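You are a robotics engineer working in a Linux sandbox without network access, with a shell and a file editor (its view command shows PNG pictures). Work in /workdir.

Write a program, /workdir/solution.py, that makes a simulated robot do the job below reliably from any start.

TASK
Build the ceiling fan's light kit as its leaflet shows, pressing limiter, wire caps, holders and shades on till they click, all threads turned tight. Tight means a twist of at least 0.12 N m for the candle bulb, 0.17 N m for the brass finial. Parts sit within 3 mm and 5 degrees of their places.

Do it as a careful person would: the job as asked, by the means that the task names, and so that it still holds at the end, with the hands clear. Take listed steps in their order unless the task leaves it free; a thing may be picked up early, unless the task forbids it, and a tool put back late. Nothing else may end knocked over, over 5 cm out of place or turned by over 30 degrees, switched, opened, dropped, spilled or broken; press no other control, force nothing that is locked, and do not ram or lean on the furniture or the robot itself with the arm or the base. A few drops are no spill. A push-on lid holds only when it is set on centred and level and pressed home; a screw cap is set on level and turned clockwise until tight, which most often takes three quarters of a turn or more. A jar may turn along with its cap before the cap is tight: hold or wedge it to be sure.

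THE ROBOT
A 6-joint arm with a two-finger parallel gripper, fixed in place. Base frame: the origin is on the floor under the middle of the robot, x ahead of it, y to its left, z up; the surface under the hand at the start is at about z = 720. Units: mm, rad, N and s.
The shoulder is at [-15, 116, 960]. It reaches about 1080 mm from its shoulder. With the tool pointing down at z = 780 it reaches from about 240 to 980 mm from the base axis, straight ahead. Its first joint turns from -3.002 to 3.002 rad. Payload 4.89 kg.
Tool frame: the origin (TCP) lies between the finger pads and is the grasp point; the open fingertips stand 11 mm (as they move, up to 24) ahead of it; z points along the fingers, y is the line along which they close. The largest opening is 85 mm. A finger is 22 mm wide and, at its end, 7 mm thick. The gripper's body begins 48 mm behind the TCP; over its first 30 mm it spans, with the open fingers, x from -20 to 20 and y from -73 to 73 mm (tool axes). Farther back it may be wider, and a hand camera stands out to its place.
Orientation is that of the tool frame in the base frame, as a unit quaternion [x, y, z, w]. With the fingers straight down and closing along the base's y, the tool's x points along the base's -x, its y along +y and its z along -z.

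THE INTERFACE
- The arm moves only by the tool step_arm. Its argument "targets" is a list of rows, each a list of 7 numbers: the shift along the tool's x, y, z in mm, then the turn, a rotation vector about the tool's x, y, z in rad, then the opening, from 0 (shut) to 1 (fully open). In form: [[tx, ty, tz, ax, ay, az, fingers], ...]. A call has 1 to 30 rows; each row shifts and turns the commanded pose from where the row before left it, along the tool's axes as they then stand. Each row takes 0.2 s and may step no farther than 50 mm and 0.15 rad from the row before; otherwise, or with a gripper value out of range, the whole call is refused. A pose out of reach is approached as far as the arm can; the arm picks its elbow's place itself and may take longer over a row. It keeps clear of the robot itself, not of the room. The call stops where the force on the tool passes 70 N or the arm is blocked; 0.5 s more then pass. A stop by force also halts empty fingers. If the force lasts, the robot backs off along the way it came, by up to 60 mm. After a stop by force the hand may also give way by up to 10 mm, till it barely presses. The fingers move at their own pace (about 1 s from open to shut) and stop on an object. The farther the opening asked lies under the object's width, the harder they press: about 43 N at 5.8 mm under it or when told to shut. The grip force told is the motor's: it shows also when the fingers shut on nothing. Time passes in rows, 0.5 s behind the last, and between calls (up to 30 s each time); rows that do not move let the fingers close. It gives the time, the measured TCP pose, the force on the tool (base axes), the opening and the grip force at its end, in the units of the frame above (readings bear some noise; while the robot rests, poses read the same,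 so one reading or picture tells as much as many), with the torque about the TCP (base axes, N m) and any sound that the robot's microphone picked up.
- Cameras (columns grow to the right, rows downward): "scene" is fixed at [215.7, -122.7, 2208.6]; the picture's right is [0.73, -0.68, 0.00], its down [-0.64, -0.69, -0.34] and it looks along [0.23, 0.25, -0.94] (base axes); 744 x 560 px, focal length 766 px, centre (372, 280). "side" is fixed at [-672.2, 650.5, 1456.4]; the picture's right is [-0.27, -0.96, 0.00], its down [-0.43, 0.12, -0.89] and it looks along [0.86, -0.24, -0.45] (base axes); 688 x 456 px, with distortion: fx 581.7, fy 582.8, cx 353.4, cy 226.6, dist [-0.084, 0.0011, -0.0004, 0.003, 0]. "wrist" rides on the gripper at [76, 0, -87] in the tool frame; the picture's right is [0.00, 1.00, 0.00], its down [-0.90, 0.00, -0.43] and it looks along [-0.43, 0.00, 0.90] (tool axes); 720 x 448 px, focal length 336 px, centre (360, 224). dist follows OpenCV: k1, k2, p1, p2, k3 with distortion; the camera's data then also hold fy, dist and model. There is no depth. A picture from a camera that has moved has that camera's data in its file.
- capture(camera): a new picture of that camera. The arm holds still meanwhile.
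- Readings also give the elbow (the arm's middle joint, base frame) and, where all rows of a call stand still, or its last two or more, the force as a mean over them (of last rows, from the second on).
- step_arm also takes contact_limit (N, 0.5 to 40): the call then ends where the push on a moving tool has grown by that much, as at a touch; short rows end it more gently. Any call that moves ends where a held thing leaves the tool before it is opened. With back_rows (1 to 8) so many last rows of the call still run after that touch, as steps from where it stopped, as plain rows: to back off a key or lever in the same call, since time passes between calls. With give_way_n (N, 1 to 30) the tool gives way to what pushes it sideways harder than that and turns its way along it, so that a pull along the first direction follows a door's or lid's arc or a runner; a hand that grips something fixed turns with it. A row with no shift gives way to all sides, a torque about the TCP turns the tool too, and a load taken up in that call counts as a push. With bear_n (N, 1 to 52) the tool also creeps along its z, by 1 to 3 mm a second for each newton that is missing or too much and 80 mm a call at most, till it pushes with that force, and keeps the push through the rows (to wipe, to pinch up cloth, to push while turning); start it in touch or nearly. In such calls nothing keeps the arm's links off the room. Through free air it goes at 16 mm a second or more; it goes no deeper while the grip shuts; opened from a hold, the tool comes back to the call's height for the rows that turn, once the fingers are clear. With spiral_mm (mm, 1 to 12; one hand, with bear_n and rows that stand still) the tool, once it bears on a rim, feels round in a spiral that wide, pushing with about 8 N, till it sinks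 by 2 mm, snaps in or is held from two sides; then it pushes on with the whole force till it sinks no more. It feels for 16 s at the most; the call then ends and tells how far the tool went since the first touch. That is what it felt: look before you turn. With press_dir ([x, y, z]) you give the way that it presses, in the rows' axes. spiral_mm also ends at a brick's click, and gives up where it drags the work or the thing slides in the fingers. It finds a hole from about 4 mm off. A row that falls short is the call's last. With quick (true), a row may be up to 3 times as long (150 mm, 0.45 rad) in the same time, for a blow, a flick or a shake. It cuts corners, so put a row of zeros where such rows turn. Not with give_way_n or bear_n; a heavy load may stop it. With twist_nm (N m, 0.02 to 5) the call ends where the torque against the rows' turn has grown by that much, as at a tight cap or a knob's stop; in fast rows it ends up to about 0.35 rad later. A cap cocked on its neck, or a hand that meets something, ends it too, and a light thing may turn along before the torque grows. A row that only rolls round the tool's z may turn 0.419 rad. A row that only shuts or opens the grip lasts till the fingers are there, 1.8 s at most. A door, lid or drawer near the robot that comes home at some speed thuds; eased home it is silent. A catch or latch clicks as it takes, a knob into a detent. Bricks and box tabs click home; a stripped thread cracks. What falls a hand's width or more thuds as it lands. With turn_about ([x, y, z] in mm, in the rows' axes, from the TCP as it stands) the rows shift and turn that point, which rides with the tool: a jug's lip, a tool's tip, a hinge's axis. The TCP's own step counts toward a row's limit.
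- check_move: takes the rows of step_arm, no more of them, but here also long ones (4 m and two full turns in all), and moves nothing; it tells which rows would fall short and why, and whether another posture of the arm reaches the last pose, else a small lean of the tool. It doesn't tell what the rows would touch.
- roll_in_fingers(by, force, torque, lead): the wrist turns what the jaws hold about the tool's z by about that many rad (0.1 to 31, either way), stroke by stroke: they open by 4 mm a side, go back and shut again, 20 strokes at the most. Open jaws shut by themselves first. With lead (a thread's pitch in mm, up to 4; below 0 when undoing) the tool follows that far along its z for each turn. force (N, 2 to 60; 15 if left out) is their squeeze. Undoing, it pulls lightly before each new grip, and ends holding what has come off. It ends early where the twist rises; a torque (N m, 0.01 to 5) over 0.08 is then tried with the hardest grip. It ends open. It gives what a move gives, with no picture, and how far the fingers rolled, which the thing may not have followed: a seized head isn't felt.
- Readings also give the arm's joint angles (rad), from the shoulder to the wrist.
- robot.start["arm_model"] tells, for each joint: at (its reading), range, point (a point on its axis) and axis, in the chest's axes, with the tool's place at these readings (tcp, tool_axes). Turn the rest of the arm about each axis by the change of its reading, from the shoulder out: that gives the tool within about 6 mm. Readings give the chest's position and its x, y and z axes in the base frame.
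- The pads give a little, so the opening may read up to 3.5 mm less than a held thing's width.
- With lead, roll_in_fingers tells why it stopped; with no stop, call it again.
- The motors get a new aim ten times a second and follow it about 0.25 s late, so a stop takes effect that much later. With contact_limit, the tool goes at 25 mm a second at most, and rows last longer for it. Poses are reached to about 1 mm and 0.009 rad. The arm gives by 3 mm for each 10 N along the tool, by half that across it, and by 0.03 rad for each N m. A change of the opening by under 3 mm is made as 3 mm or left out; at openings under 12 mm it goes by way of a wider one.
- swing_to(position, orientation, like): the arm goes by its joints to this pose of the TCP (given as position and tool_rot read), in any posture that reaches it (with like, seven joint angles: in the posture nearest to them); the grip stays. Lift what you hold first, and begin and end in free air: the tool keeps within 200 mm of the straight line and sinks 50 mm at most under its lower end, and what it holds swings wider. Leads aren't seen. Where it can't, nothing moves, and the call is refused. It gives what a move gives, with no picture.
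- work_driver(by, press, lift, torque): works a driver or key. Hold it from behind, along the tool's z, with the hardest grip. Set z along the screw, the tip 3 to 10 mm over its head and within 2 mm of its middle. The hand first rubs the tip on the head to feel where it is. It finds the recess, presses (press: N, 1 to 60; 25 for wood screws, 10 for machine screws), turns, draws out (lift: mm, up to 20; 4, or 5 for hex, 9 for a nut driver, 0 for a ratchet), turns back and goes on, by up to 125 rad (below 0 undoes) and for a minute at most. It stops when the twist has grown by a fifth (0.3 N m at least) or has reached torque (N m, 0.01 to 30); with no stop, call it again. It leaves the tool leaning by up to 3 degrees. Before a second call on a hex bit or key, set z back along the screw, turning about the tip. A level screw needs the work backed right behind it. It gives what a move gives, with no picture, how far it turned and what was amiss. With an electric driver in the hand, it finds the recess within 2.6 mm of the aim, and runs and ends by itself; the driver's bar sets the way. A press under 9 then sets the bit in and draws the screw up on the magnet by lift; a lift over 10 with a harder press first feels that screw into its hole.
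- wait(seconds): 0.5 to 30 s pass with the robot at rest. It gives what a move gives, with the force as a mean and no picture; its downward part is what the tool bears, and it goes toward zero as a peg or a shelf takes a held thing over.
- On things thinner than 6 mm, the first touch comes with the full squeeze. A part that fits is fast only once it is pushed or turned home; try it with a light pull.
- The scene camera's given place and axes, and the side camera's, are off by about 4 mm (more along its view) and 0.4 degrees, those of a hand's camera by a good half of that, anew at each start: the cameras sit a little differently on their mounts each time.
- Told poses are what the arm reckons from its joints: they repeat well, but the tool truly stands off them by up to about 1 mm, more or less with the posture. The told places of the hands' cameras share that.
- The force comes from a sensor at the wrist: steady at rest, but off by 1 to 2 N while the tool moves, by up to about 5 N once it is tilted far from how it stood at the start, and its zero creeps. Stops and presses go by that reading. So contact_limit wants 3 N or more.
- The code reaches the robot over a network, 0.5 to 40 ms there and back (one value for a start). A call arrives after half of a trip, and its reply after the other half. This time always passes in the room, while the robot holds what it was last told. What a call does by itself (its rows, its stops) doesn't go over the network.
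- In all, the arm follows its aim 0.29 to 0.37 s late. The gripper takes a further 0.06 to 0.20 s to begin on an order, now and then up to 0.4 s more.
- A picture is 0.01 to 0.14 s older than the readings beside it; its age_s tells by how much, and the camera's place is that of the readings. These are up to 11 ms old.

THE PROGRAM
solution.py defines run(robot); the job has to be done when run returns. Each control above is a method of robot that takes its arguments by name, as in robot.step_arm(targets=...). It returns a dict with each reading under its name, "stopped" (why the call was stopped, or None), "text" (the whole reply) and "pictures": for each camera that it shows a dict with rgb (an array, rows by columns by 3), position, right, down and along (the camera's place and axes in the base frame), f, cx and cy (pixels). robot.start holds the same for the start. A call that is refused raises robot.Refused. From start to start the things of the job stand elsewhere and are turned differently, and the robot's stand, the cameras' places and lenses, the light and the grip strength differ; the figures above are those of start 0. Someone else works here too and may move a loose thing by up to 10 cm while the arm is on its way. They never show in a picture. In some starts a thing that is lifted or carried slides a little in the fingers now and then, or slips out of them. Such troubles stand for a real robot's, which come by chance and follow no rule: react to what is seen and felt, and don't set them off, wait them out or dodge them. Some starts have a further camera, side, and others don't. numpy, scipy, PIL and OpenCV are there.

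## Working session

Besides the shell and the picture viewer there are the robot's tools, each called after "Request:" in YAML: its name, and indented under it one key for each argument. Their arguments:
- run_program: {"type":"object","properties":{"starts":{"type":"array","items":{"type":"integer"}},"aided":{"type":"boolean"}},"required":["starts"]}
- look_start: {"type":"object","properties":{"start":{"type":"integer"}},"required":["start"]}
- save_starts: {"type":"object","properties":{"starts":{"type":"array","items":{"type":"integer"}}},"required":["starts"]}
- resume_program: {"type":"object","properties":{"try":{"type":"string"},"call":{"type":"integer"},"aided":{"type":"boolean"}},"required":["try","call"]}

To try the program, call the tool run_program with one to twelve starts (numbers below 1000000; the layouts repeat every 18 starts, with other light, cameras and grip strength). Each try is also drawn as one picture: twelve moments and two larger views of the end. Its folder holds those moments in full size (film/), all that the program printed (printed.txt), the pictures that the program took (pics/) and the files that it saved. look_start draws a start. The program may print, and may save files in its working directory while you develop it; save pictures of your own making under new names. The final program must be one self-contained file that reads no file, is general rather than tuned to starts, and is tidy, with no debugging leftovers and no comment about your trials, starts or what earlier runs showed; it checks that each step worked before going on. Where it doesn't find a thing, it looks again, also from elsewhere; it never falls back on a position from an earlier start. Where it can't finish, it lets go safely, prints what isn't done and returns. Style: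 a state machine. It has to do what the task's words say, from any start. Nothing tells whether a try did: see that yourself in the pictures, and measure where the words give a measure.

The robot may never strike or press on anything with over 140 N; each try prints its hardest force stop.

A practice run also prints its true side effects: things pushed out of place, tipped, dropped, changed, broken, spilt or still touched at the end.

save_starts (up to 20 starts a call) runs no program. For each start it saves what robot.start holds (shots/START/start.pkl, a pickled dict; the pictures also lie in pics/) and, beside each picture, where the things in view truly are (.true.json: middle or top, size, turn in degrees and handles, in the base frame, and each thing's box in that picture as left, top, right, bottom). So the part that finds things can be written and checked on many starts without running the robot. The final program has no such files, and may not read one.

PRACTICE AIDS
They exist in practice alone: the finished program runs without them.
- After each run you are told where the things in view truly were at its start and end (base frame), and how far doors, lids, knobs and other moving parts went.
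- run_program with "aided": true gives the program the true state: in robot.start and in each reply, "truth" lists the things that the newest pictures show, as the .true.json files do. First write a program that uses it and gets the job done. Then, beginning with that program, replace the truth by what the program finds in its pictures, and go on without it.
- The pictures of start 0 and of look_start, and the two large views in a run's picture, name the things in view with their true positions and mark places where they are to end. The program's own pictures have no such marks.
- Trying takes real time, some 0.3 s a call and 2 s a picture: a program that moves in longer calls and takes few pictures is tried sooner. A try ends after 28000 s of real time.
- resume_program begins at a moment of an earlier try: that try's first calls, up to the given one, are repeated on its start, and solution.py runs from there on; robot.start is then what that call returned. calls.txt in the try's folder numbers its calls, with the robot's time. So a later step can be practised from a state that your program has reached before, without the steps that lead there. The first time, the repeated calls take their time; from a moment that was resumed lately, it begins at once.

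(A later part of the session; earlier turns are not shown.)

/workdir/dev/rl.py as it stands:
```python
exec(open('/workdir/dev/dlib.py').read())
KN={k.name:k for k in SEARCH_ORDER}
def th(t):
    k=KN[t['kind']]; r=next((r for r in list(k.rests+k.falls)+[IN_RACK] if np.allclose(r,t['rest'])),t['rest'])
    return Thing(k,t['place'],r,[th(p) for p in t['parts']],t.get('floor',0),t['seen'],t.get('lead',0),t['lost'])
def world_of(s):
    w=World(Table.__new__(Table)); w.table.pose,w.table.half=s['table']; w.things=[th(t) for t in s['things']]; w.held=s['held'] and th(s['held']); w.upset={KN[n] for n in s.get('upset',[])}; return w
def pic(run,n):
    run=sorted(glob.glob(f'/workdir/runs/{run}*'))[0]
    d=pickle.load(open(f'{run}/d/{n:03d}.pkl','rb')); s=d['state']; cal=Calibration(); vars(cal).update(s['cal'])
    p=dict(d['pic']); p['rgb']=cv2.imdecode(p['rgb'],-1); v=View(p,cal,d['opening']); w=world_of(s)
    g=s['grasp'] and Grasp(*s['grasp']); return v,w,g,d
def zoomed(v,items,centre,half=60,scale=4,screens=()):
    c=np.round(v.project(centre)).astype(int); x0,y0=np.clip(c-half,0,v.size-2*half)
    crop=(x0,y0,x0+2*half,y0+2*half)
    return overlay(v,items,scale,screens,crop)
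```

Request:
run_program:
  starts: [92,93,94,95,96,97,98,99]

```text
start 92: the program ran to its end; ended at 1776 s after 838 calls; force stops 0; side effects: none; picture: runs/069_start92/film.png
truly, at the start (base frame, mm): fan light fitter middle [549.0, 156.0, 791.0], turned -44.0 degrees; hub cover middle [828.0, -27.0, 747.0], turned -49.0 degrees; shade holder middle [787.0, 118.0, 730.0], turned 44.0 degrees; candle bulb middle [542.0, -47.0, 738.0], turned 152.0 degrees; glass shade middle [246.0, 550.0, 768.0], turned -161.0 degrees; shade holder middle [950.0, 32.0, 730.0], turned -12.0 degrees; candle bulb middle [739.0, 48.0, 738.0], turned -40.0 degrees; glass shade middle [431.0, 386.0, 768.0], turned 92.0 degrees; shade holder middle [713.0, -171.0, 730.0], turned -51.0 degrees; candle bulb middle [877.0, -166.0, 738.0], turned 94.0 degrees; glass shade middle [361.0, 227.0, 768.0], turned -55.0 degrees; shade holder middle [804.0, -260.0, 730.0], turned -158.0 degrees; candle bulb middle [617.0, -130.0, 738.0], turned -165.0 degrees; glass shade middle [225.0, 339.0, 768.0], turned -53.0 degrees; wire cap middle [439.0, 32.0, 727.0], turned -60.0 degrees; wire cap middle [412.0, 111.0, 727.0], turned 173.0 degrees
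truly, at the end (base frame, mm): fan light fitter middle [547.0, 156.0, 791.0], turned -46.0 degrees; hub cover middle [548.0, 155.0, 821.0], turned -37.0 degrees; shade holder middle [659.0, 154.0, 796.0], turned -97.0 degrees; candle bulb middle [435.0, 158.0, 848.0], turned -114.0 degrees; glass shade middle [435.0, 158.0, 838.0], turned 62.0 degrees; shade holder middle [545.0, 44.0, 796.0], turned -177.0 degrees; candle bulb middle [659.0, 154.0, 848.0], turned -52.0 degrees; glass shade middle [549.0, 268.0, 838.0], turned 74.0 degrees; shade holder middle [549.0, 268.0, 796.0], turned 27.0 degrees; candle bulb middle [545.0, 44.0, 848.0], turned -103.0 degrees; glass shade middle [659.0, 154.0, 838.0], turned -14.0 degrees; shade holder middle [435.0, 158.0, 796.0], turned 145.0 degrees; candle bulb middle [549.0, 268.0, 848.0], turned 69.0 degrees; glass shade middle [545.0, 44.0, 838.0], turned -168.0 degrees; wire cap middle [547.0, 184.0, 807.0], turned 57.0 degrees; wattage limiter middle [564.0, 138.0, 805.0], turned -46.0 degrees
bulb: something is in the way of the hand
bulb: something is in the way of the hand
bulb: the part met something on its way down
bulb: it does not seem to sit at its place
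The light kit is built.

start 93: the program ran to its end; ended at 1853 s after 872 calls; force stops 0; side effects: none; picture: runs/069_start93/film.png
truly, at the start (base frame, mm): fan light fitter middle [523.0, 241.0, 791.0], turned -45.0 degrees; hub cover middle [876.0, 252.0, 747.0], turned 152.0 degrees; shade holder middle [549.0, 56.0, 730.0], turned -51.0 degrees; candle bulb middle [666.0, 332.0, 738.0], turned -159.0 degrees; glass shade middle [380.0, 609.0, 768.0], turned -58.0 degrees; shade holder middle [601.0, -15.0, 730.0], turned -44.0 degrees; candle bulb middle [735.0, 252.0, 738.0], turned -127.0 degrees; glass shade middle [502.0, 463.0, 768.0], turned -44.0 degrees; shade holder middle [706.0, -120.0, 730.0], turned 111.0 degrees; candle bulb middle [774.0, -182.0, 738.0], turned -131.0 degrees; glass shade middle [370.0, 396.0, 768.0], turned -44.0 degrees; shade holder middle [806.0, 110.0, 730.0], turned -19.0 degrees; candle bulb middle [852.0, -106.0, 738.0], turned 96.0 degrees; glass shade middle [189.0, 543.0, 768.0], turned 119.0 degrees; wire cap middle [285.0, 283.0, 727.0], turned 31.0 degrees; wire cap middle [465.0, 112.0, 727.0], turned 121.0 degrees
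truly, at the end (base frame, mm): fan light fitter middle [521.0, 237.0, 791.0], turned -47.0 degrees; hub cover middle [521.0, 238.0, 821.0], turned 159.0 degrees; shade holder middle [633.0, 233.0, 796.0], turned -158.0 degrees; candle bulb middle [517.0, 126.0, 848.0], turned -120.0 degrees; glass shade middle [517.0, 126.0, 838.0], turned 72.0 degrees; shade holder middle [526.0, 349.0, 796.0], turned -91.0 degrees; candle bulb middle [409.0, 242.0, 848.0], turned 89.0 degrees; glass shade middle [526.0, 349.0, 838.0], turned -35.0 degrees; shade holder middle [409.0, 242.0, 796.0], turned 74.0 degrees; candle bulb middle [526.0, 349.0, 848.0], turned 83.0 degrees; glass shade middle [633.0, 233.0, 838.0], turned 105.0 degrees; shade holder middle [517.0, 126.0, 796.0], turned 146.0 degrees; candle bulb middle [633.0, 233.0, 848.0], turned -37.0 degrees; glass shade middle [409.0, 242.0, 838.0], turned 78.0 degrees; wire cap middle [494.0, 239.0, 807.0], turned -99.0 degrees; wire cap middle [522.0, 265.0, 807.0], turned 67.0 degrees
The light kit is built.

start 94: the program ran to its end; ended at 1703 s after 841 calls; force stops 0; side effects: none; picture: runs/069_start94/film.png
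truly, at the start (base frame, mm): fan light fitter middle [594.0, 244.0, 791.0], turned 129.0 degrees; hub cover middle [827.0, 94.0, 747.0], turned -92.0 degrees; shade holder middle [404.0, 171.0, 730.0], turned 34.0 degrees; candle bulb middle [729.0, 150.0, 738.0], turned -131.0 degrees; glass shade middle [304.0, 634.0, 768.0], turned 1.0 degrees; shade holder middle [615.0, -78.0, 730.0], turned -45.0 degrees; candle bulb middle [534.0, 44.0, 738.0], turned -30.0 degrees; glass shade middle [347.0, 392.0, 768.0], turned -43.0 degrees; shade holder middle [735.0, -200.0, 730.0], turned 105.0 degrees; candle bulb middle [859.0, -254.0, 738.0], turned -38.0 degrees; glass shade middle [249.0, 298.0, 768.0], turned 50.0 degrees; shade holder middle [933.0, -213.0, 730.0], turned -162.0 degrees; candle bulb middle [645.0, -157.0, 738.0], turned 72.0 degrees; glass shade middle [211.0, 460.0, 768.0], turned 150.0 degrees; wire cap middle [435.0, 318.0, 727.0], turned 125.0 degrees; wire cap middle [342.0, 242.0, 727.0], turned -168.0 degrees
truly, at the end (base frame, mm): fan light fitter middle [594.0, 244.0, 791.0], turned 128.0 degrees; hub cover middle [594.0, 243.0, 821.0], turned -81.0 degrees; shade holder middle [705.0, 230.0, 796.0], turned -23.0 degrees; candle bulb middle [705.0, 230.0, 848.0], turned -117.0 degrees; glass shade middle [483.0, 257.0, 838.0], turned -97.0 degrees; shade holder middle [608.0, 355.0, 796.0], turned 22.0 degrees; candle bulb middle [608.0, 355.0, 848.0], turned -168.0 degrees; glass shade middle [705.0, 230.0, 838.0], turned 125.0 degrees; shade holder middle [581.0, 133.0, 796.0], turned -27.0 degrees; candle bulb middle [483.0, 257.0, 848.0], turned 159.0 degrees; glass shade middle [608.0, 355.0, 838.0], turned 53.0 degrees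; shade holder middle [483.0, 257.0, 796.0], turned 160.0 degrees; candle bulb middle [581.0, 133.0, 848.0], turned -105.0 degrees; glass shade middle [581.0, 133.0, 838.0], turned -67.0 degrees; wattage limiter middle [579.0, 263.0, 805.0], turned -52.0 degrees; brass finial middle [594.0, 244.0, 865.0], turned -7.0 degrees
The light kit is built.

start 95: the program ran to its end; ended at 1819 s after 861 calls; force stops 0; side effects: none; picture: runs/069_start95/film.png
truly, at the start (base frame, mm): fan light fitter middle [548.0, 281.0, 791.0], turned 57.0 degrees; hub cover middle [809.0, 106.0, 747.0], turned -51.0 degrees; shade holder middle [378.0, 155.0, 730.0], turned -54.0 degrees; candle bulb middle [410.0, 72.0, 738.0], turned -133.0 degrees; glass shade middle [205.0, 598.0, 768.0], turned -128.0 degrees; shade holder middle [528.0, 10.0, 730.0], turned -72.0 degrees; candle bulb middle [732.0, 201.0, 738.0], turned 42.0 degrees; glass shade middle [363.0, 536.0, 768.0], turned 113.0 degrees; shade holder middle [597.0, -73.0, 730.0], turned 114.0 degrees; candle bulb middle [687.0, -142.0, 738.0], turned 63.0 degrees; glass shade middle [300.0, 322.0, 768.0], turned -42.0 degrees; shade holder middle [871.0, -48.0, 730.0], turned -129.0 degrees; candle bulb middle [754.0, -215.0, 738.0], turned -174.0 degrees; glass shade middle [179.0, 415.0, 768.0], turned -111.0 degrees; wire cap middle [415.0, 451.0, 727.0], turned 131.0 degrees; wire cap middle [438.0, 402.0, 727.0], turned -71.0 degrees
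truly, at the end (base frame, mm): fan light fitter middle [551.0, 285.0, 791.0], turned 55.0 degrees; hub cover middle [551.0, 285.0, 821.0], turned -30.0 degrees; shade holder middle [661.0, 305.0, 796.0], turned 175.0 degrees; candle bulb middle [440.0, 265.0, 848.0], turned -153.0 degrees; glass shade middle [440.0, 265.0, 838.0], turned 110.0 degrees; shade holder middle [531.0, 395.0, 796.0], turned -7.0 degrees; candle bulb middle [661.0, 305.0, 848.0], turned -28.0 degrees; glass shade middle [531.0, 395.0, 838.0], turned 131.0 degrees; shade holder middle [571.0, 175.0, 796.0], turned -9.0 degrees; candle bulb middle [531.0, 395.0, 848.0], turned -160.0 degrees; glass shade middle [661.0, 305.0, 838.0], turned 154.0 degrees; shade holder middle [440.0, 265.0, 796.0], turned -175.0 degrees; candle bulb middle [571.0, 175.0, 848.0], turned -116.0 degrees; glass shade middle [571.0, 175.0, 838.0], turned 42.0 degrees; wire cap middle [524.0, 279.0, 807.0], turned -99.0 degrees; wire cap middle [555.0, 258.0, 807.0], turned -74.0 degrees
wire cap: the part slipped out of the fingers
wire cap: it did not click
The light kit is built.

start 96: the program ran to its end; ended at 1866 s after 878 calls; force stops 0; side effects: none; picture: runs/069_start96/film.png
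truly, at the start (base frame, mm): fan light fitter middle [588.0, 208.0, 791.0], turned -48.0 degrees; hub cover middle [885.0, 99.0, 747.0], turned -139.0 degrees; shade holder middle [801.0, 45.0, 730.0], turned 47.0 degrees; candle bulb middle [905.0, -5.0, 738.0], turned 45.0 degrees; glass shade middle [383.0, 520.0, 768.0], turned -53.0 degrees; shade holder middle [607.0, 15.0, 730.0], turned -50.0 degrees; candle bulb middle [811.0, 217.0, 738.0], turned -36.0 degrees; glass shade middle [532.0, 435.0, 768.0], turned 26.0 degrees; shade holder middle [930.0, -119.0, 730.0], turned -156.0 degrees; candle bulb middle [730.0, -93.0, 738.0], turned -29.0 degrees; glass shade middle [366.0, 278.0, 768.0], turned -34.0 degrees; shade holder middle [815.0, -208.0, 730.0], turned 142.0 degrees; candle bulb middle [895.0, -263.0, 738.0], turned 119.0 degrees; glass shade middle [200.0, 409.0, 768.0], turned -44.0 degrees; wire cap middle [698.0, 85.0, 727.0], turned -66.0 degrees; wire cap middle [755.0, 309.0, 727.0], turned 141.0 degrees
truly, at the end (base frame, mm): fan light fitter middle [593.0, 209.0, 791.0], turned -55.0 degrees; hub cover middle [593.0, 209.0, 821.0], turned -129.0 degrees; shade holder middle [613.0, 319.0, 796.0], turned -163.0 degrees; candle bulb middle [483.0, 229.0, 848.0], turned -82.0 degrees; glass shade middle [574.0, 99.0, 838.0], turned 68.0 degrees; shade holder middle [704.0, 190.0, 796.0], turned 108.0 degrees; candle bulb middle [704.0, 190.0, 848.0], turned -59.0 degrees; glass shade middle [704.0, 190.0, 838.0], turned -175.0 degrees; shade holder middle [574.0, 99.0, 796.0], turned 27.0 degrees; candle bulb middle [574.0, 99.0, 848.0], turned -99.0 degrees; glass shade middle [613.0, 319.0, 838.0], turned -58.0 degrees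; shade holder middle [483.0, 229.0, 796.0], turned 110.0 degrees; candle bulb middle [613.0, 319.0, 848.0], turned -180.0 degrees; glass shade middle [483.0, 229.0, 838.0], turned -138.0 degrees; wire cap middle [566.0, 215.0, 807.0], turned -140.0 degrees; wattage limiter middle [608.0, 189.0, 805.0], turned -55.0 degrees
The light kit is built.

start 97: the program ran to its end; ended at 1803 s after 862 calls; force stops 0; side effects: none; picture: runs/069_start97/film.png
truly, at the start (base frame, mm): fan light fitter middle [507.0, 310.0, 791.0], turned -46.0 degrees; hub cover middle [792.0, 141.0, 747.0], turned -44.0 degrees; shade holder middle [545.0, 114.0, 730.0], turned 140.0 degrees; candle bulb middle [649.0, 437.0, 738.0], turned 44.0 degrees; glass shade middle [226.0, 633.0, 768.0], turned 72.0 degrees; shade holder middle [637.0, 28.0, 730.0], turned 75.0 degrees; candle bulb middle [725.0, 293.0, 738.0], turned 122.0 degrees; glass shade middle [398.0, 483.0, 768.0], turned 40.0 degrees; shade holder middle [865.0, 286.0, 730.0], turned 17.0 degrees; candle bulb middle [820.0, 44.0, 738.0], turned -131.0 degrees; glass shade middle [295.0, 391.0, 768.0], turned 41.0 degrees; shade holder middle [834.0, -55.0, 730.0], turned 55.0 degrees; candle bulb middle [927.0, 111.0, 738.0], turned 76.0 degrees; glass shade middle [165.0, 491.0, 768.0], turned -134.0 degrees; wire cap middle [668.0, 365.0, 727.0], turned 42.0 degrees; wire cap middle [495.0, 546.0, 727.0], turned 123.0 degrees
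truly, at the end (base frame, mm): fan light fitter middle [510.0, 311.0, 791.0], turned -52.0 degrees; hub cover middle [510.0, 311.0, 821.0], turned -36.0 degrees; shade holder middle [621.0, 297.0, 796.0], turned 114.0 degrees; candle bulb middle [621.0, 297.0, 848.0], turned -59.0 degrees; glass shade middle [399.0, 326.0, 838.0], turned -26.0 degrees; shade holder middle [525.0, 422.0, 796.0], turned 119.0 degrees; candle bulb middle [525.0, 422.0, 848.0], turned 112.0 degrees; glass shade middle [621.0, 297.0, 838.0], turned -146.0 degrees; shade holder middle [496.0, 200.0, 796.0], turned -147.0 degrees; candle bulb middle [496.0, 200.0, 848.0], turned -81.0 degrees; glass shade middle [525.0, 422.0, 838.0], turned 31.0 degrees; shade holder middle [399.0, 326.0, 796.0], turned 10.0 degrees; candle bulb middle [399.0, 326.0, 848.0], turned -57.0 degrees; glass shade middle [496.0, 200.0, 838.0], turned -16.0 degrees; wire cap middle [513.0, 339.0, 807.0], turned 72.0 degrees; wire cap middle [483.0, 315.0, 807.0], turned 172.0 degrees
The light kit is built.

start 98: the program ran to its end; ended at 1767 s after 845 calls; force stops 0; side effects: none; picture: runs/069_start98/film.png
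truly, at the start (base frame, mm): fan light fitter middle [590.0, 289.0, 791.0], turned -12.0 degrees; hub cover middle [826.0, 190.0, 747.0], turned -23.0 degrees; shade holder middle [442.0, 157.0, 730.0], turned -15.0 degrees; candle bulb middle [656.0, -22.0, 738.0], turned -53.0 degrees; glass shade middle [281.0, 617.0, 768.0], turned 155.0 degrees; shade holder middle [565.0, 38.0, 730.0], turned 169.0 degrees; candle bulb middle [708.0, 104.0, 738.0], turned -37.0 degrees; glass shade middle [405.0, 459.0, 768.0], turned 79.0 degrees; shade holder middle [704.0, -107.0, 730.0], turned -92.0 degrees; candle bulb middle [920.0, -110.0, 738.0], turned -47.0 degrees; glass shade middle [288.0, 331.0, 768.0], turned -40.0 degrees; shade holder middle [760.0, -190.0, 730.0], turned -11.0 degrees; candle bulb middle [848.0, -61.0, 738.0], turned -136.0 degrees; glass shade middle [151.0, 502.0, 768.0], turned 66.0 degrees; wire cap middle [619.0, -82.0, 727.0], turned 32.0 degrees; wire cap middle [730.0, 150.0, 727.0], turned 73.0 degrees
truly, at the end (base frame, mm): fan light fitter middle [590.0, 288.0, 791.0], turned -13.0 degrees; hub cover middle [590.0, 288.0, 821.0], turned -15.0 degrees; shade holder middle [685.0, 348.0, 796.0], turned -70.0 degrees; candle bulb middle [685.0, 348.0, 848.0], turned -36.0 degrees; glass shade middle [531.0, 383.0, 838.0], turned -173.0 degrees; shade holder middle [650.0, 193.0, 796.0], turned 172.0 degrees; candle bulb middle [531.0, 383.0, 848.0], turned 107.0 degrees; glass shade middle [685.0, 348.0, 838.0], turned -29.0 degrees; shade holder middle [531.0, 383.0, 796.0], turned -48.0 degrees; candle bulb middle [495.0, 229.0, 848.0], turned -70.0 degrees; glass shade middle [650.0, 193.0, 838.0], turned -86.0 degrees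; shade holder middle [495.0, 229.0, 796.0], turned 135.0 degrees; candle bulb middle [650.0, 193.0, 848.0], turned -111.0 degrees; glass shade middle [495.0, 229.0, 838.0], turned 108.0 degrees; wire cap middle [575.0, 311.0, 807.0], turned 62.0 degrees; wattage limiter middle [615.0, 283.0, 805.0], turned 167.0 degrees
The light kit is built.

start 99: the program ran to its end; ended at 1963 s after 950 calls; force stops 0; side effects: none; picture: runs/069_start99/film.png
truly, at the start (base frame, mm): fan light fitter middle [629.0, 276.0, 791.0], turned -45.0 degrees; hub cover middle [901.0, 103.0, 747.0], turned -47.0 degrees; shade holder middle [658.0, 92.0, 730.0], turned -45.0 degrees; candle bulb middle [1083.0, -41.0, 738.0], turned -99.0 degrees; glass shade middle [442.0, 621.0, 768.0], turned 37.0 degrees; shade holder middle [737.0, -18.0, 730.0], turned 136.0 degrees; candle bulb middle [944.0, -4.0, 738.0], turned 45.0 degrees; glass shade middle [534.0, 472.0, 768.0], turned -152.0 degrees; shade holder middle [823.0, -104.0, 730.0], turned 169.0 degrees; candle bulb middle [577.0, 124.0, 738.0], turned -18.0 degrees; glass shade middle [415.0, 369.0, 768.0], turned -48.0 degrees; shade holder middle [947.0, -165.0, 730.0], turned 153.0 degrees; candle bulb middle [812.0, 245.0, 738.0], turned 75.0 degrees; glass shade middle [299.0, 515.0, 768.0], turned -61.0 degrees; wire cap middle [706.0, 391.0, 727.0], turned -74.0 degrees; wire cap middle [684.0, 445.0, 727.0], turned 29.0 degrees
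truly, at the end (base frame, mm): fan light fitter middle [630.0, 277.0, 791.0], turned -46.0 degrees; hub cover middle [630.0, 277.0, 821.0], turned -39.0 degrees; shade holder middle [742.0, 276.0, 796.0], turned -146.0 degrees; candle bulb middle [518.0, 279.0, 848.0], turned -150.0 degrees; glass shade middle [629.0, 165.0, 838.0], turned 180.0 degrees; shade holder middle [632.0, 389.0, 796.0], turned -163.0 degrees; candle bulb middle [629.0, 165.0, 848.0], turned -45.0 degrees; glass shade middle [742.0, 276.0, 838.0], turned 34.0 degrees; shade holder middle [629.0, 165.0, 796.0], turned 37.0 degrees; candle bulb middle [742.0, 276.0, 848.0], turned -77.0 degrees; glass shade middle [632.0, 389.0, 838.0], turned -52.0 degrees; shade holder middle [518.0, 279.0, 796.0], turned 108.0 degrees; candle bulb middle [632.0, 389.0, 848.0], turned 60.0 degrees; glass shade middle [518.0, 279.0, 838.0], turned -161.0 degrees; wire cap middle [630.0, 305.0, 807.0], turned 68.0 degrees; wattage limiter middle [648.0, 259.0, 805.0], turned 135.0 degrees
The light kit is built.
```

```bash
cd /workdir && md5sum solution.py dev/final_068.py; cat runs/069_start92/printed.txt; ls runs/069_start92/pics | wc -l; ls runs/069_start92/pics | tail -4; cat dev/crop.py | head -30; cat dev/mont.py | head -20
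```

```text
fe34cd63e165289ce7a19f120da5cf34  solution.py
fe34cd63e165289ce7a19f120da5cf34  dev/final_068.py
bulb: something is in the way of the hand
bulb: something is in the way of the hand
bulb: the part met something on its way down
bulb: it does not seem to sit at its place
The light kit is built.
274
895_wrist.json
895_wrist.png
898_wrist.json
898_wrist.png
# crop.py run:pic:x,y,z[:half] ... -> v/m.png (raw crops round a point)
exec(open('/workdir/dev/rl.py').read())
ims=[]
for a in sys.argv[1:]:
    run,n,p,*h=a.split(':'); v,w,g,d=pic(run,int(n)); half=int(h[0]) if h else 50
    c=np.array([float(x) for x in p.split(',')]) if ',' in p else next(t for t in w.things if t.kind.name.endswith(p)).middle
    im=zoomed(v,[],c,half,max(200//half,1)); im=cv2.resize(im,(400,400)); cv2.putText(im,f'{run} {n}',(4,14),0,0.5,(0,255,255)); ims.append(im)
while len(ims)%3: ims.append(ims[0]*0)
cv2.imwrite('/workdir/v/m.png',np.vstack([np.hstack(ims[i:i+3]) for i in range(0,len(ims),3)]))
import sys
from PIL import Image
def mont(files,out,cols=2,scale=1.0,crop=None):
    ims=[Image.open(f).convert('RGB') for f in files]
    if crop: ims=[i.crop(crop) for i in ims]
    ims=[i.resize((int(i.width*scale),int(i.height*scale)),Image.LANCZOS) for i in ims]
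    w=max(i.width for i in ims); h=max(i.height for i in ims)
    rows=(len(ims)+cols-1)//cols
    M=Image.new('RGB',(w*cols,h*rows))
    for j,i in enumerate(ims): M.paste(i,((j%cols)*w,(j//cols)*h))
    M.save(out)
if __name__=='__main__':
    out=sys.argv[1]; cols=int(sys.argv[2]); scale=float(sys.argv[3]); crop=None if sys.argv[4]=='-' else tuple(map(int,sys.argv[4].split(',')))
    mont(sys.argv[5:],out,cols,scale,crop)
```

View /workdir/runs/069_start92/film.png

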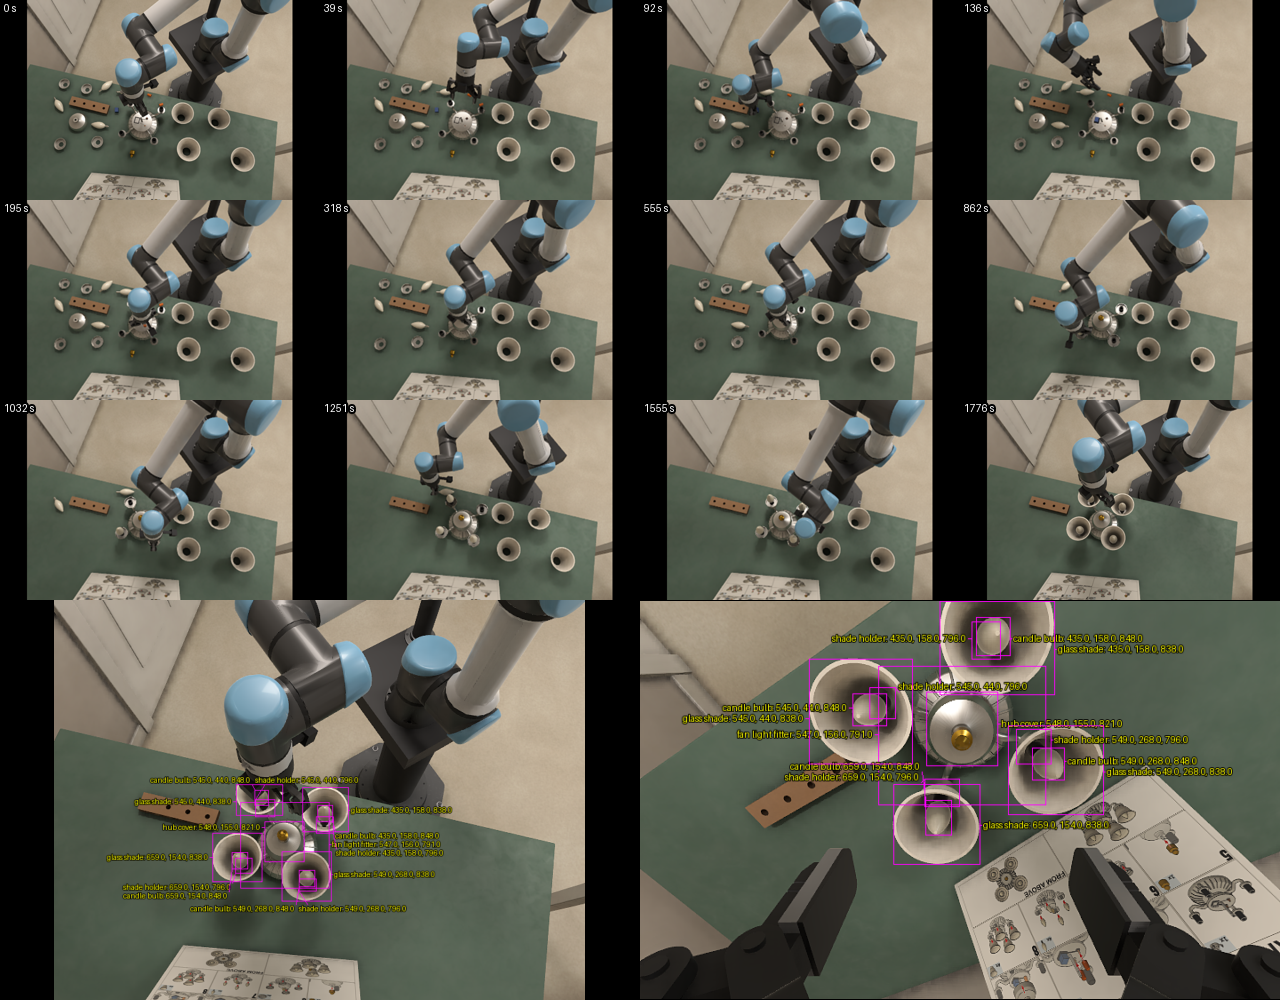

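```bash
cd /workdir && grep -n "roll_in" runs/069_start92/calls.txt | cut -d: -f2 | tr '\n' ';'; echo; grep capture runs/069_start92/calls.txt | awk '{print NR":"$1"@"$2}' | tr '\n' ' ' | cut -c900-2000; echo; ls runs/069_start92/pics/*_wrist.png | xargs -n1 basename | cut -c1-3 | awk '{print NR":"$1}' | tr '\n' ' ' | cut -c500-1000
```

```text
247 436.7 s roll_in_fingers;248 490.4 s roll_in_fingers;249 554.5 s roll_in_fingers;426 861.7 s roll_in_fingers;427 900.0 s roll_in_fingers;475 1032.0 s roll_in_fingers;476 1071.7 s roll_in_fingers;525 1185.2 s roll_in_fingers;526 1224.3 s roll_in_fingers;623 1435.8 s roll_in_fingers;624 1476.2 s roll_in_fingers;651 1522.9 s roll_in_fingers;
2@809.5 75:439@912.8 76:442@918.8 77:446@927.9 78:455@943.3 79:459@950.3 80:468@965.9 81:471@968.9 82:490@1085.9 83:493@1092.9 84:496@1096.2 85:505@1109.8 86:509@1115.7 87:518@1130.2 88:521@1133.3 89:539@1237.9 90:542@1242.6 91:546@1251.1 92:555@1265.0 93:562@1277.6 94:569@1290.5 95:577@1305.2 96:588@1329.2 97:592@1338.2 98:603@1358.4 99:607@1364.4 100:616@1380.4 101:619@1383.5 102:641@1497.1 103:644@1499.9 104:647@1502.9 105:664@1538.5 106:667@1541.7 107:671@1548.7 108:680@1561.3 109:683@1564.8 110:695@1583.2 111:698@1586.1 112:707@1596.5 113:710@1601.7 114:714@1607.1 115:723@1618.7 116:726@1622.3 117:738@1639.4 118:741@1642.4 119:751@1654.4 120:754@1659.6 121:757@1663.6 122:766@1677.9 123:769@1681.5 124:781@1698.7 125:784@1701.6 126:793@1711.9 127:796@1719.2 128:799@1723.1 129:808@1737.3 130:811@1740.8 131:823@1759.6 132:826@1762.5 133:835@1772.8 134:838@1776.2 

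56 74:465 75:469 76:488 77:491 78:495 79:504 80:508 81:518 82:521 83:541 84:545 85:548 86:557 87:561 88:570 89:573 90:592 91:595 92:600 93:609 94:616 95:623 96:631 97:643 98:647 99:658 100:662 101:671 102:674 103:698 104:701 105:704 106:721 107:724 108:728 109:738 110:741 111:753 112:756 113:765 114:768 115:772 116:781 117:784 118:797 119:800 120:810 121:813 122:816 123:825 124:828 125:840 126:843 127:852 128:855 129:859 130:868 131:871 132:883 133:886 134:895 135:898 
```

```bash
cd /workdir && python3 dev/mont.py v/m.png 3 0.66 - $(for n in 600 609 616 623 631 643 647 698 704; do echo runs/069_start92/pics/${n}_wrist.png; done)
```

```text
(no output)
```

View /workdir/v/m.png

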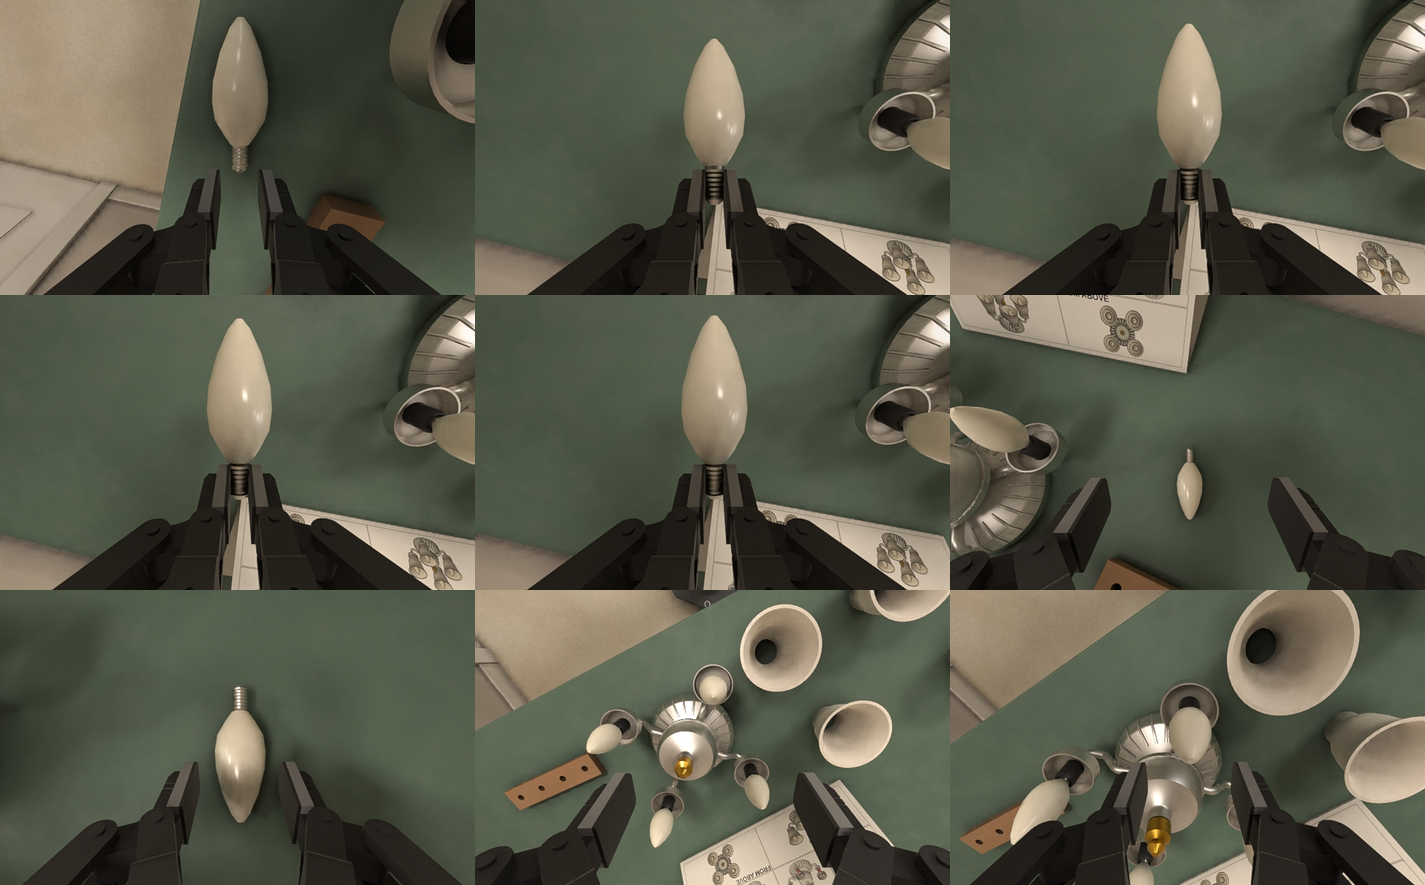

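```bash
cd /workdir && python3 dev/mont.py v/m.png 4 0.95 170,0,560,340 $(for d in runs/068_start* runs/069_start*; do ls -v $d/pics/*_wrist.png | tail -1; done); for d in runs/068_start* runs/069_start*; do echo -n "$(basename $d) $(cmp -s $d/solution.py solution.py && echo same): "; tr '\n' '|' < $d/printed.txt; echo; done; grep -n "#" solution.py | grep -v -- "----" | head; grep -n -i -E "\btrial|start [0-9]|debug|earlier run" solution.py | head
```

```text
068_start84 same: The light kit is built.|
068_start85 same: limiter: it does not go into its seat|shade: the part slipped out of the fingers|The light kit is built.|
068_start86 same: The light kit is built.|
068_start87 same: The light kit is built.|
068_start88 same: The light kit is built.|
068_start89 same: The light kit is built.|
068_start90 same: The light kit is built.|
068_start91 same: The light kit is built.|
069_start92 same: bulb: something is in the way of the hand|bulb: something is in the way of the hand|bulb: the part met something on its way down|bulb: it does not seem to sit at its place|The light kit is built.|
069_start93 same: The light kit is built.|
069_start94 same: The light kit is built.|
069_start95 same: wire cap: the part slipped out of the fingers|wire cap: it did not click|The light kit is built.|
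069_start96 same: The light kit is built.|
069_start97 same: The light kit is built.|
069_start98 same: The light kit is built.|
069_start99 same: The light kit is built.|
1512:        def room_for(trial, tool):
1514:            if distances(self.pieces, apply(trial.pose, thing.kind.outline), 20).min() < 19:
1518:            trial = trial.settled()
1519:            onward = turning_grasps(trial, trial.better_rests) if trial.better_rests else final_grasps(trial)[:2]
1520:            return room if self.picks(trial, list(onward), 1, 4) else -np.inf
1524:            trials = [Thing(thing.kind, yawed(yaw, spot), rest) for yaw in all_round(48 if rest is TOPPLING else 16)]
1525:            tools = [trial.pose @ turn @ grasp.tool for trial in trials]
1526:            best = self.ranked(self.effort(tools), lambda k: room_for(trials[k], tools[k]), least_room=3)
1528:                return trials[best[0]], turn
```

View /workdir/v/m.png

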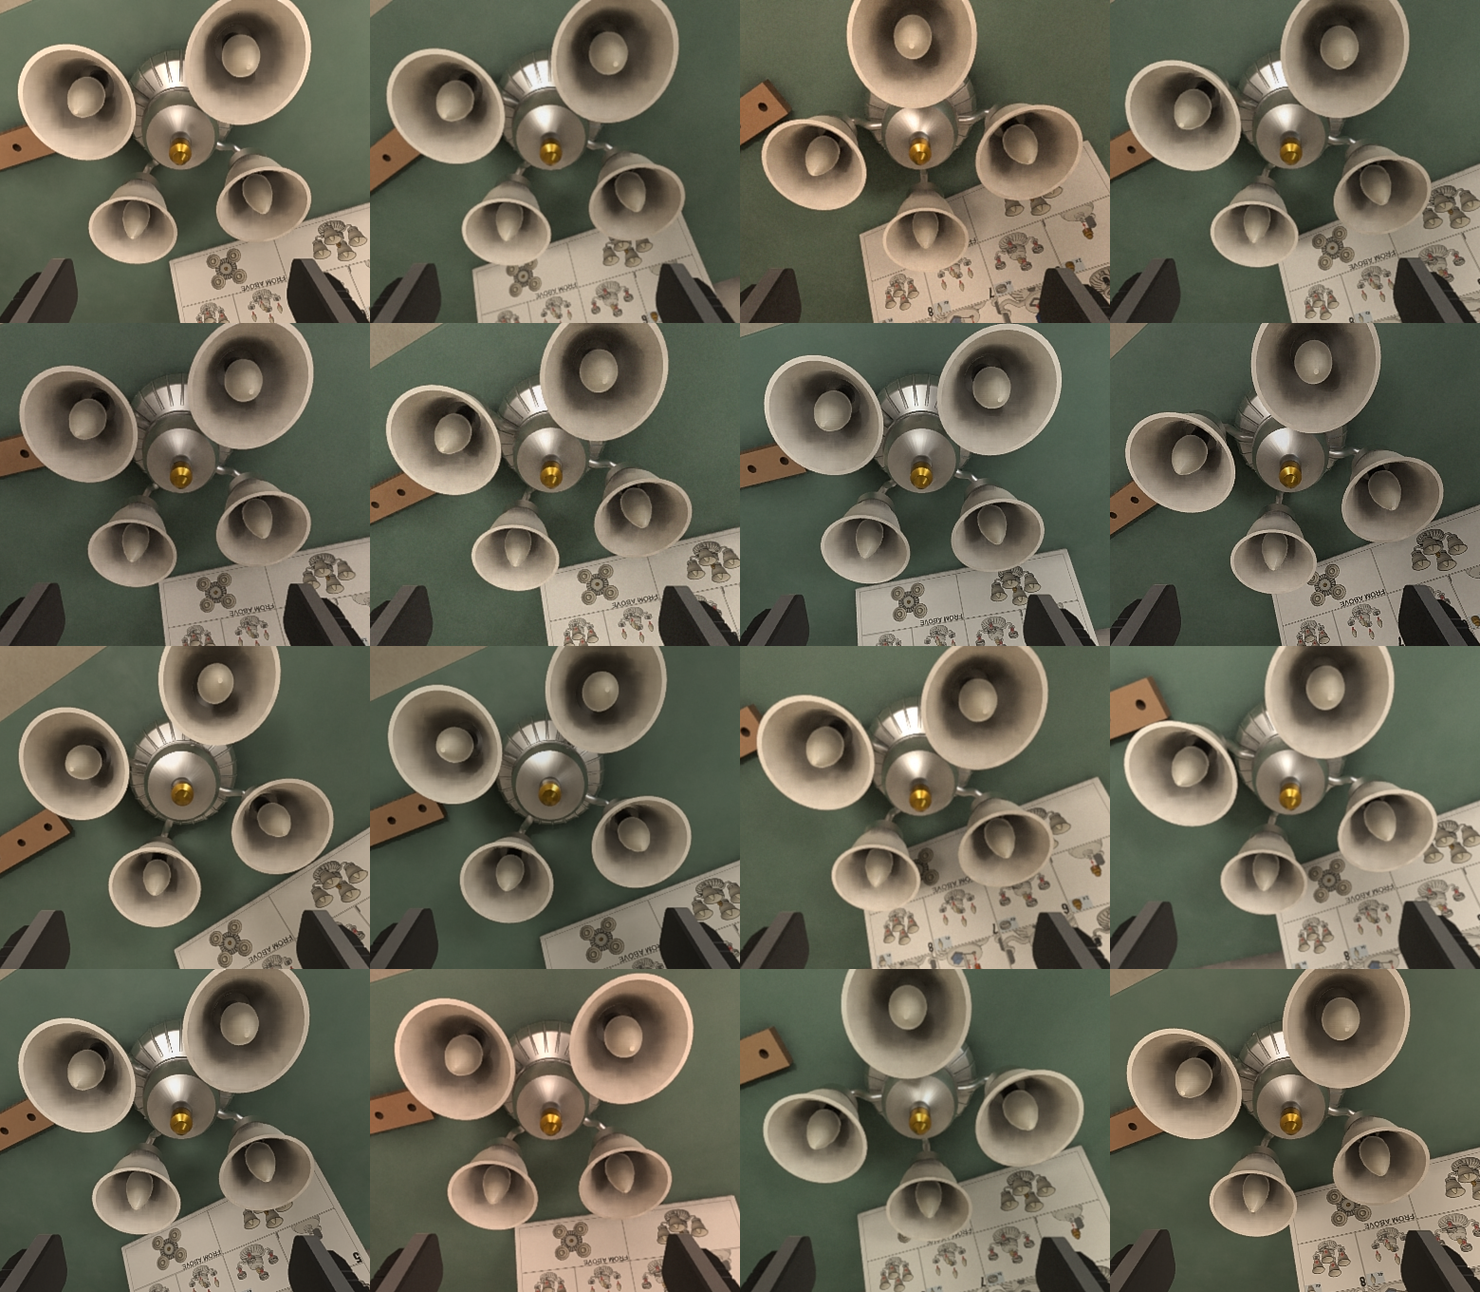

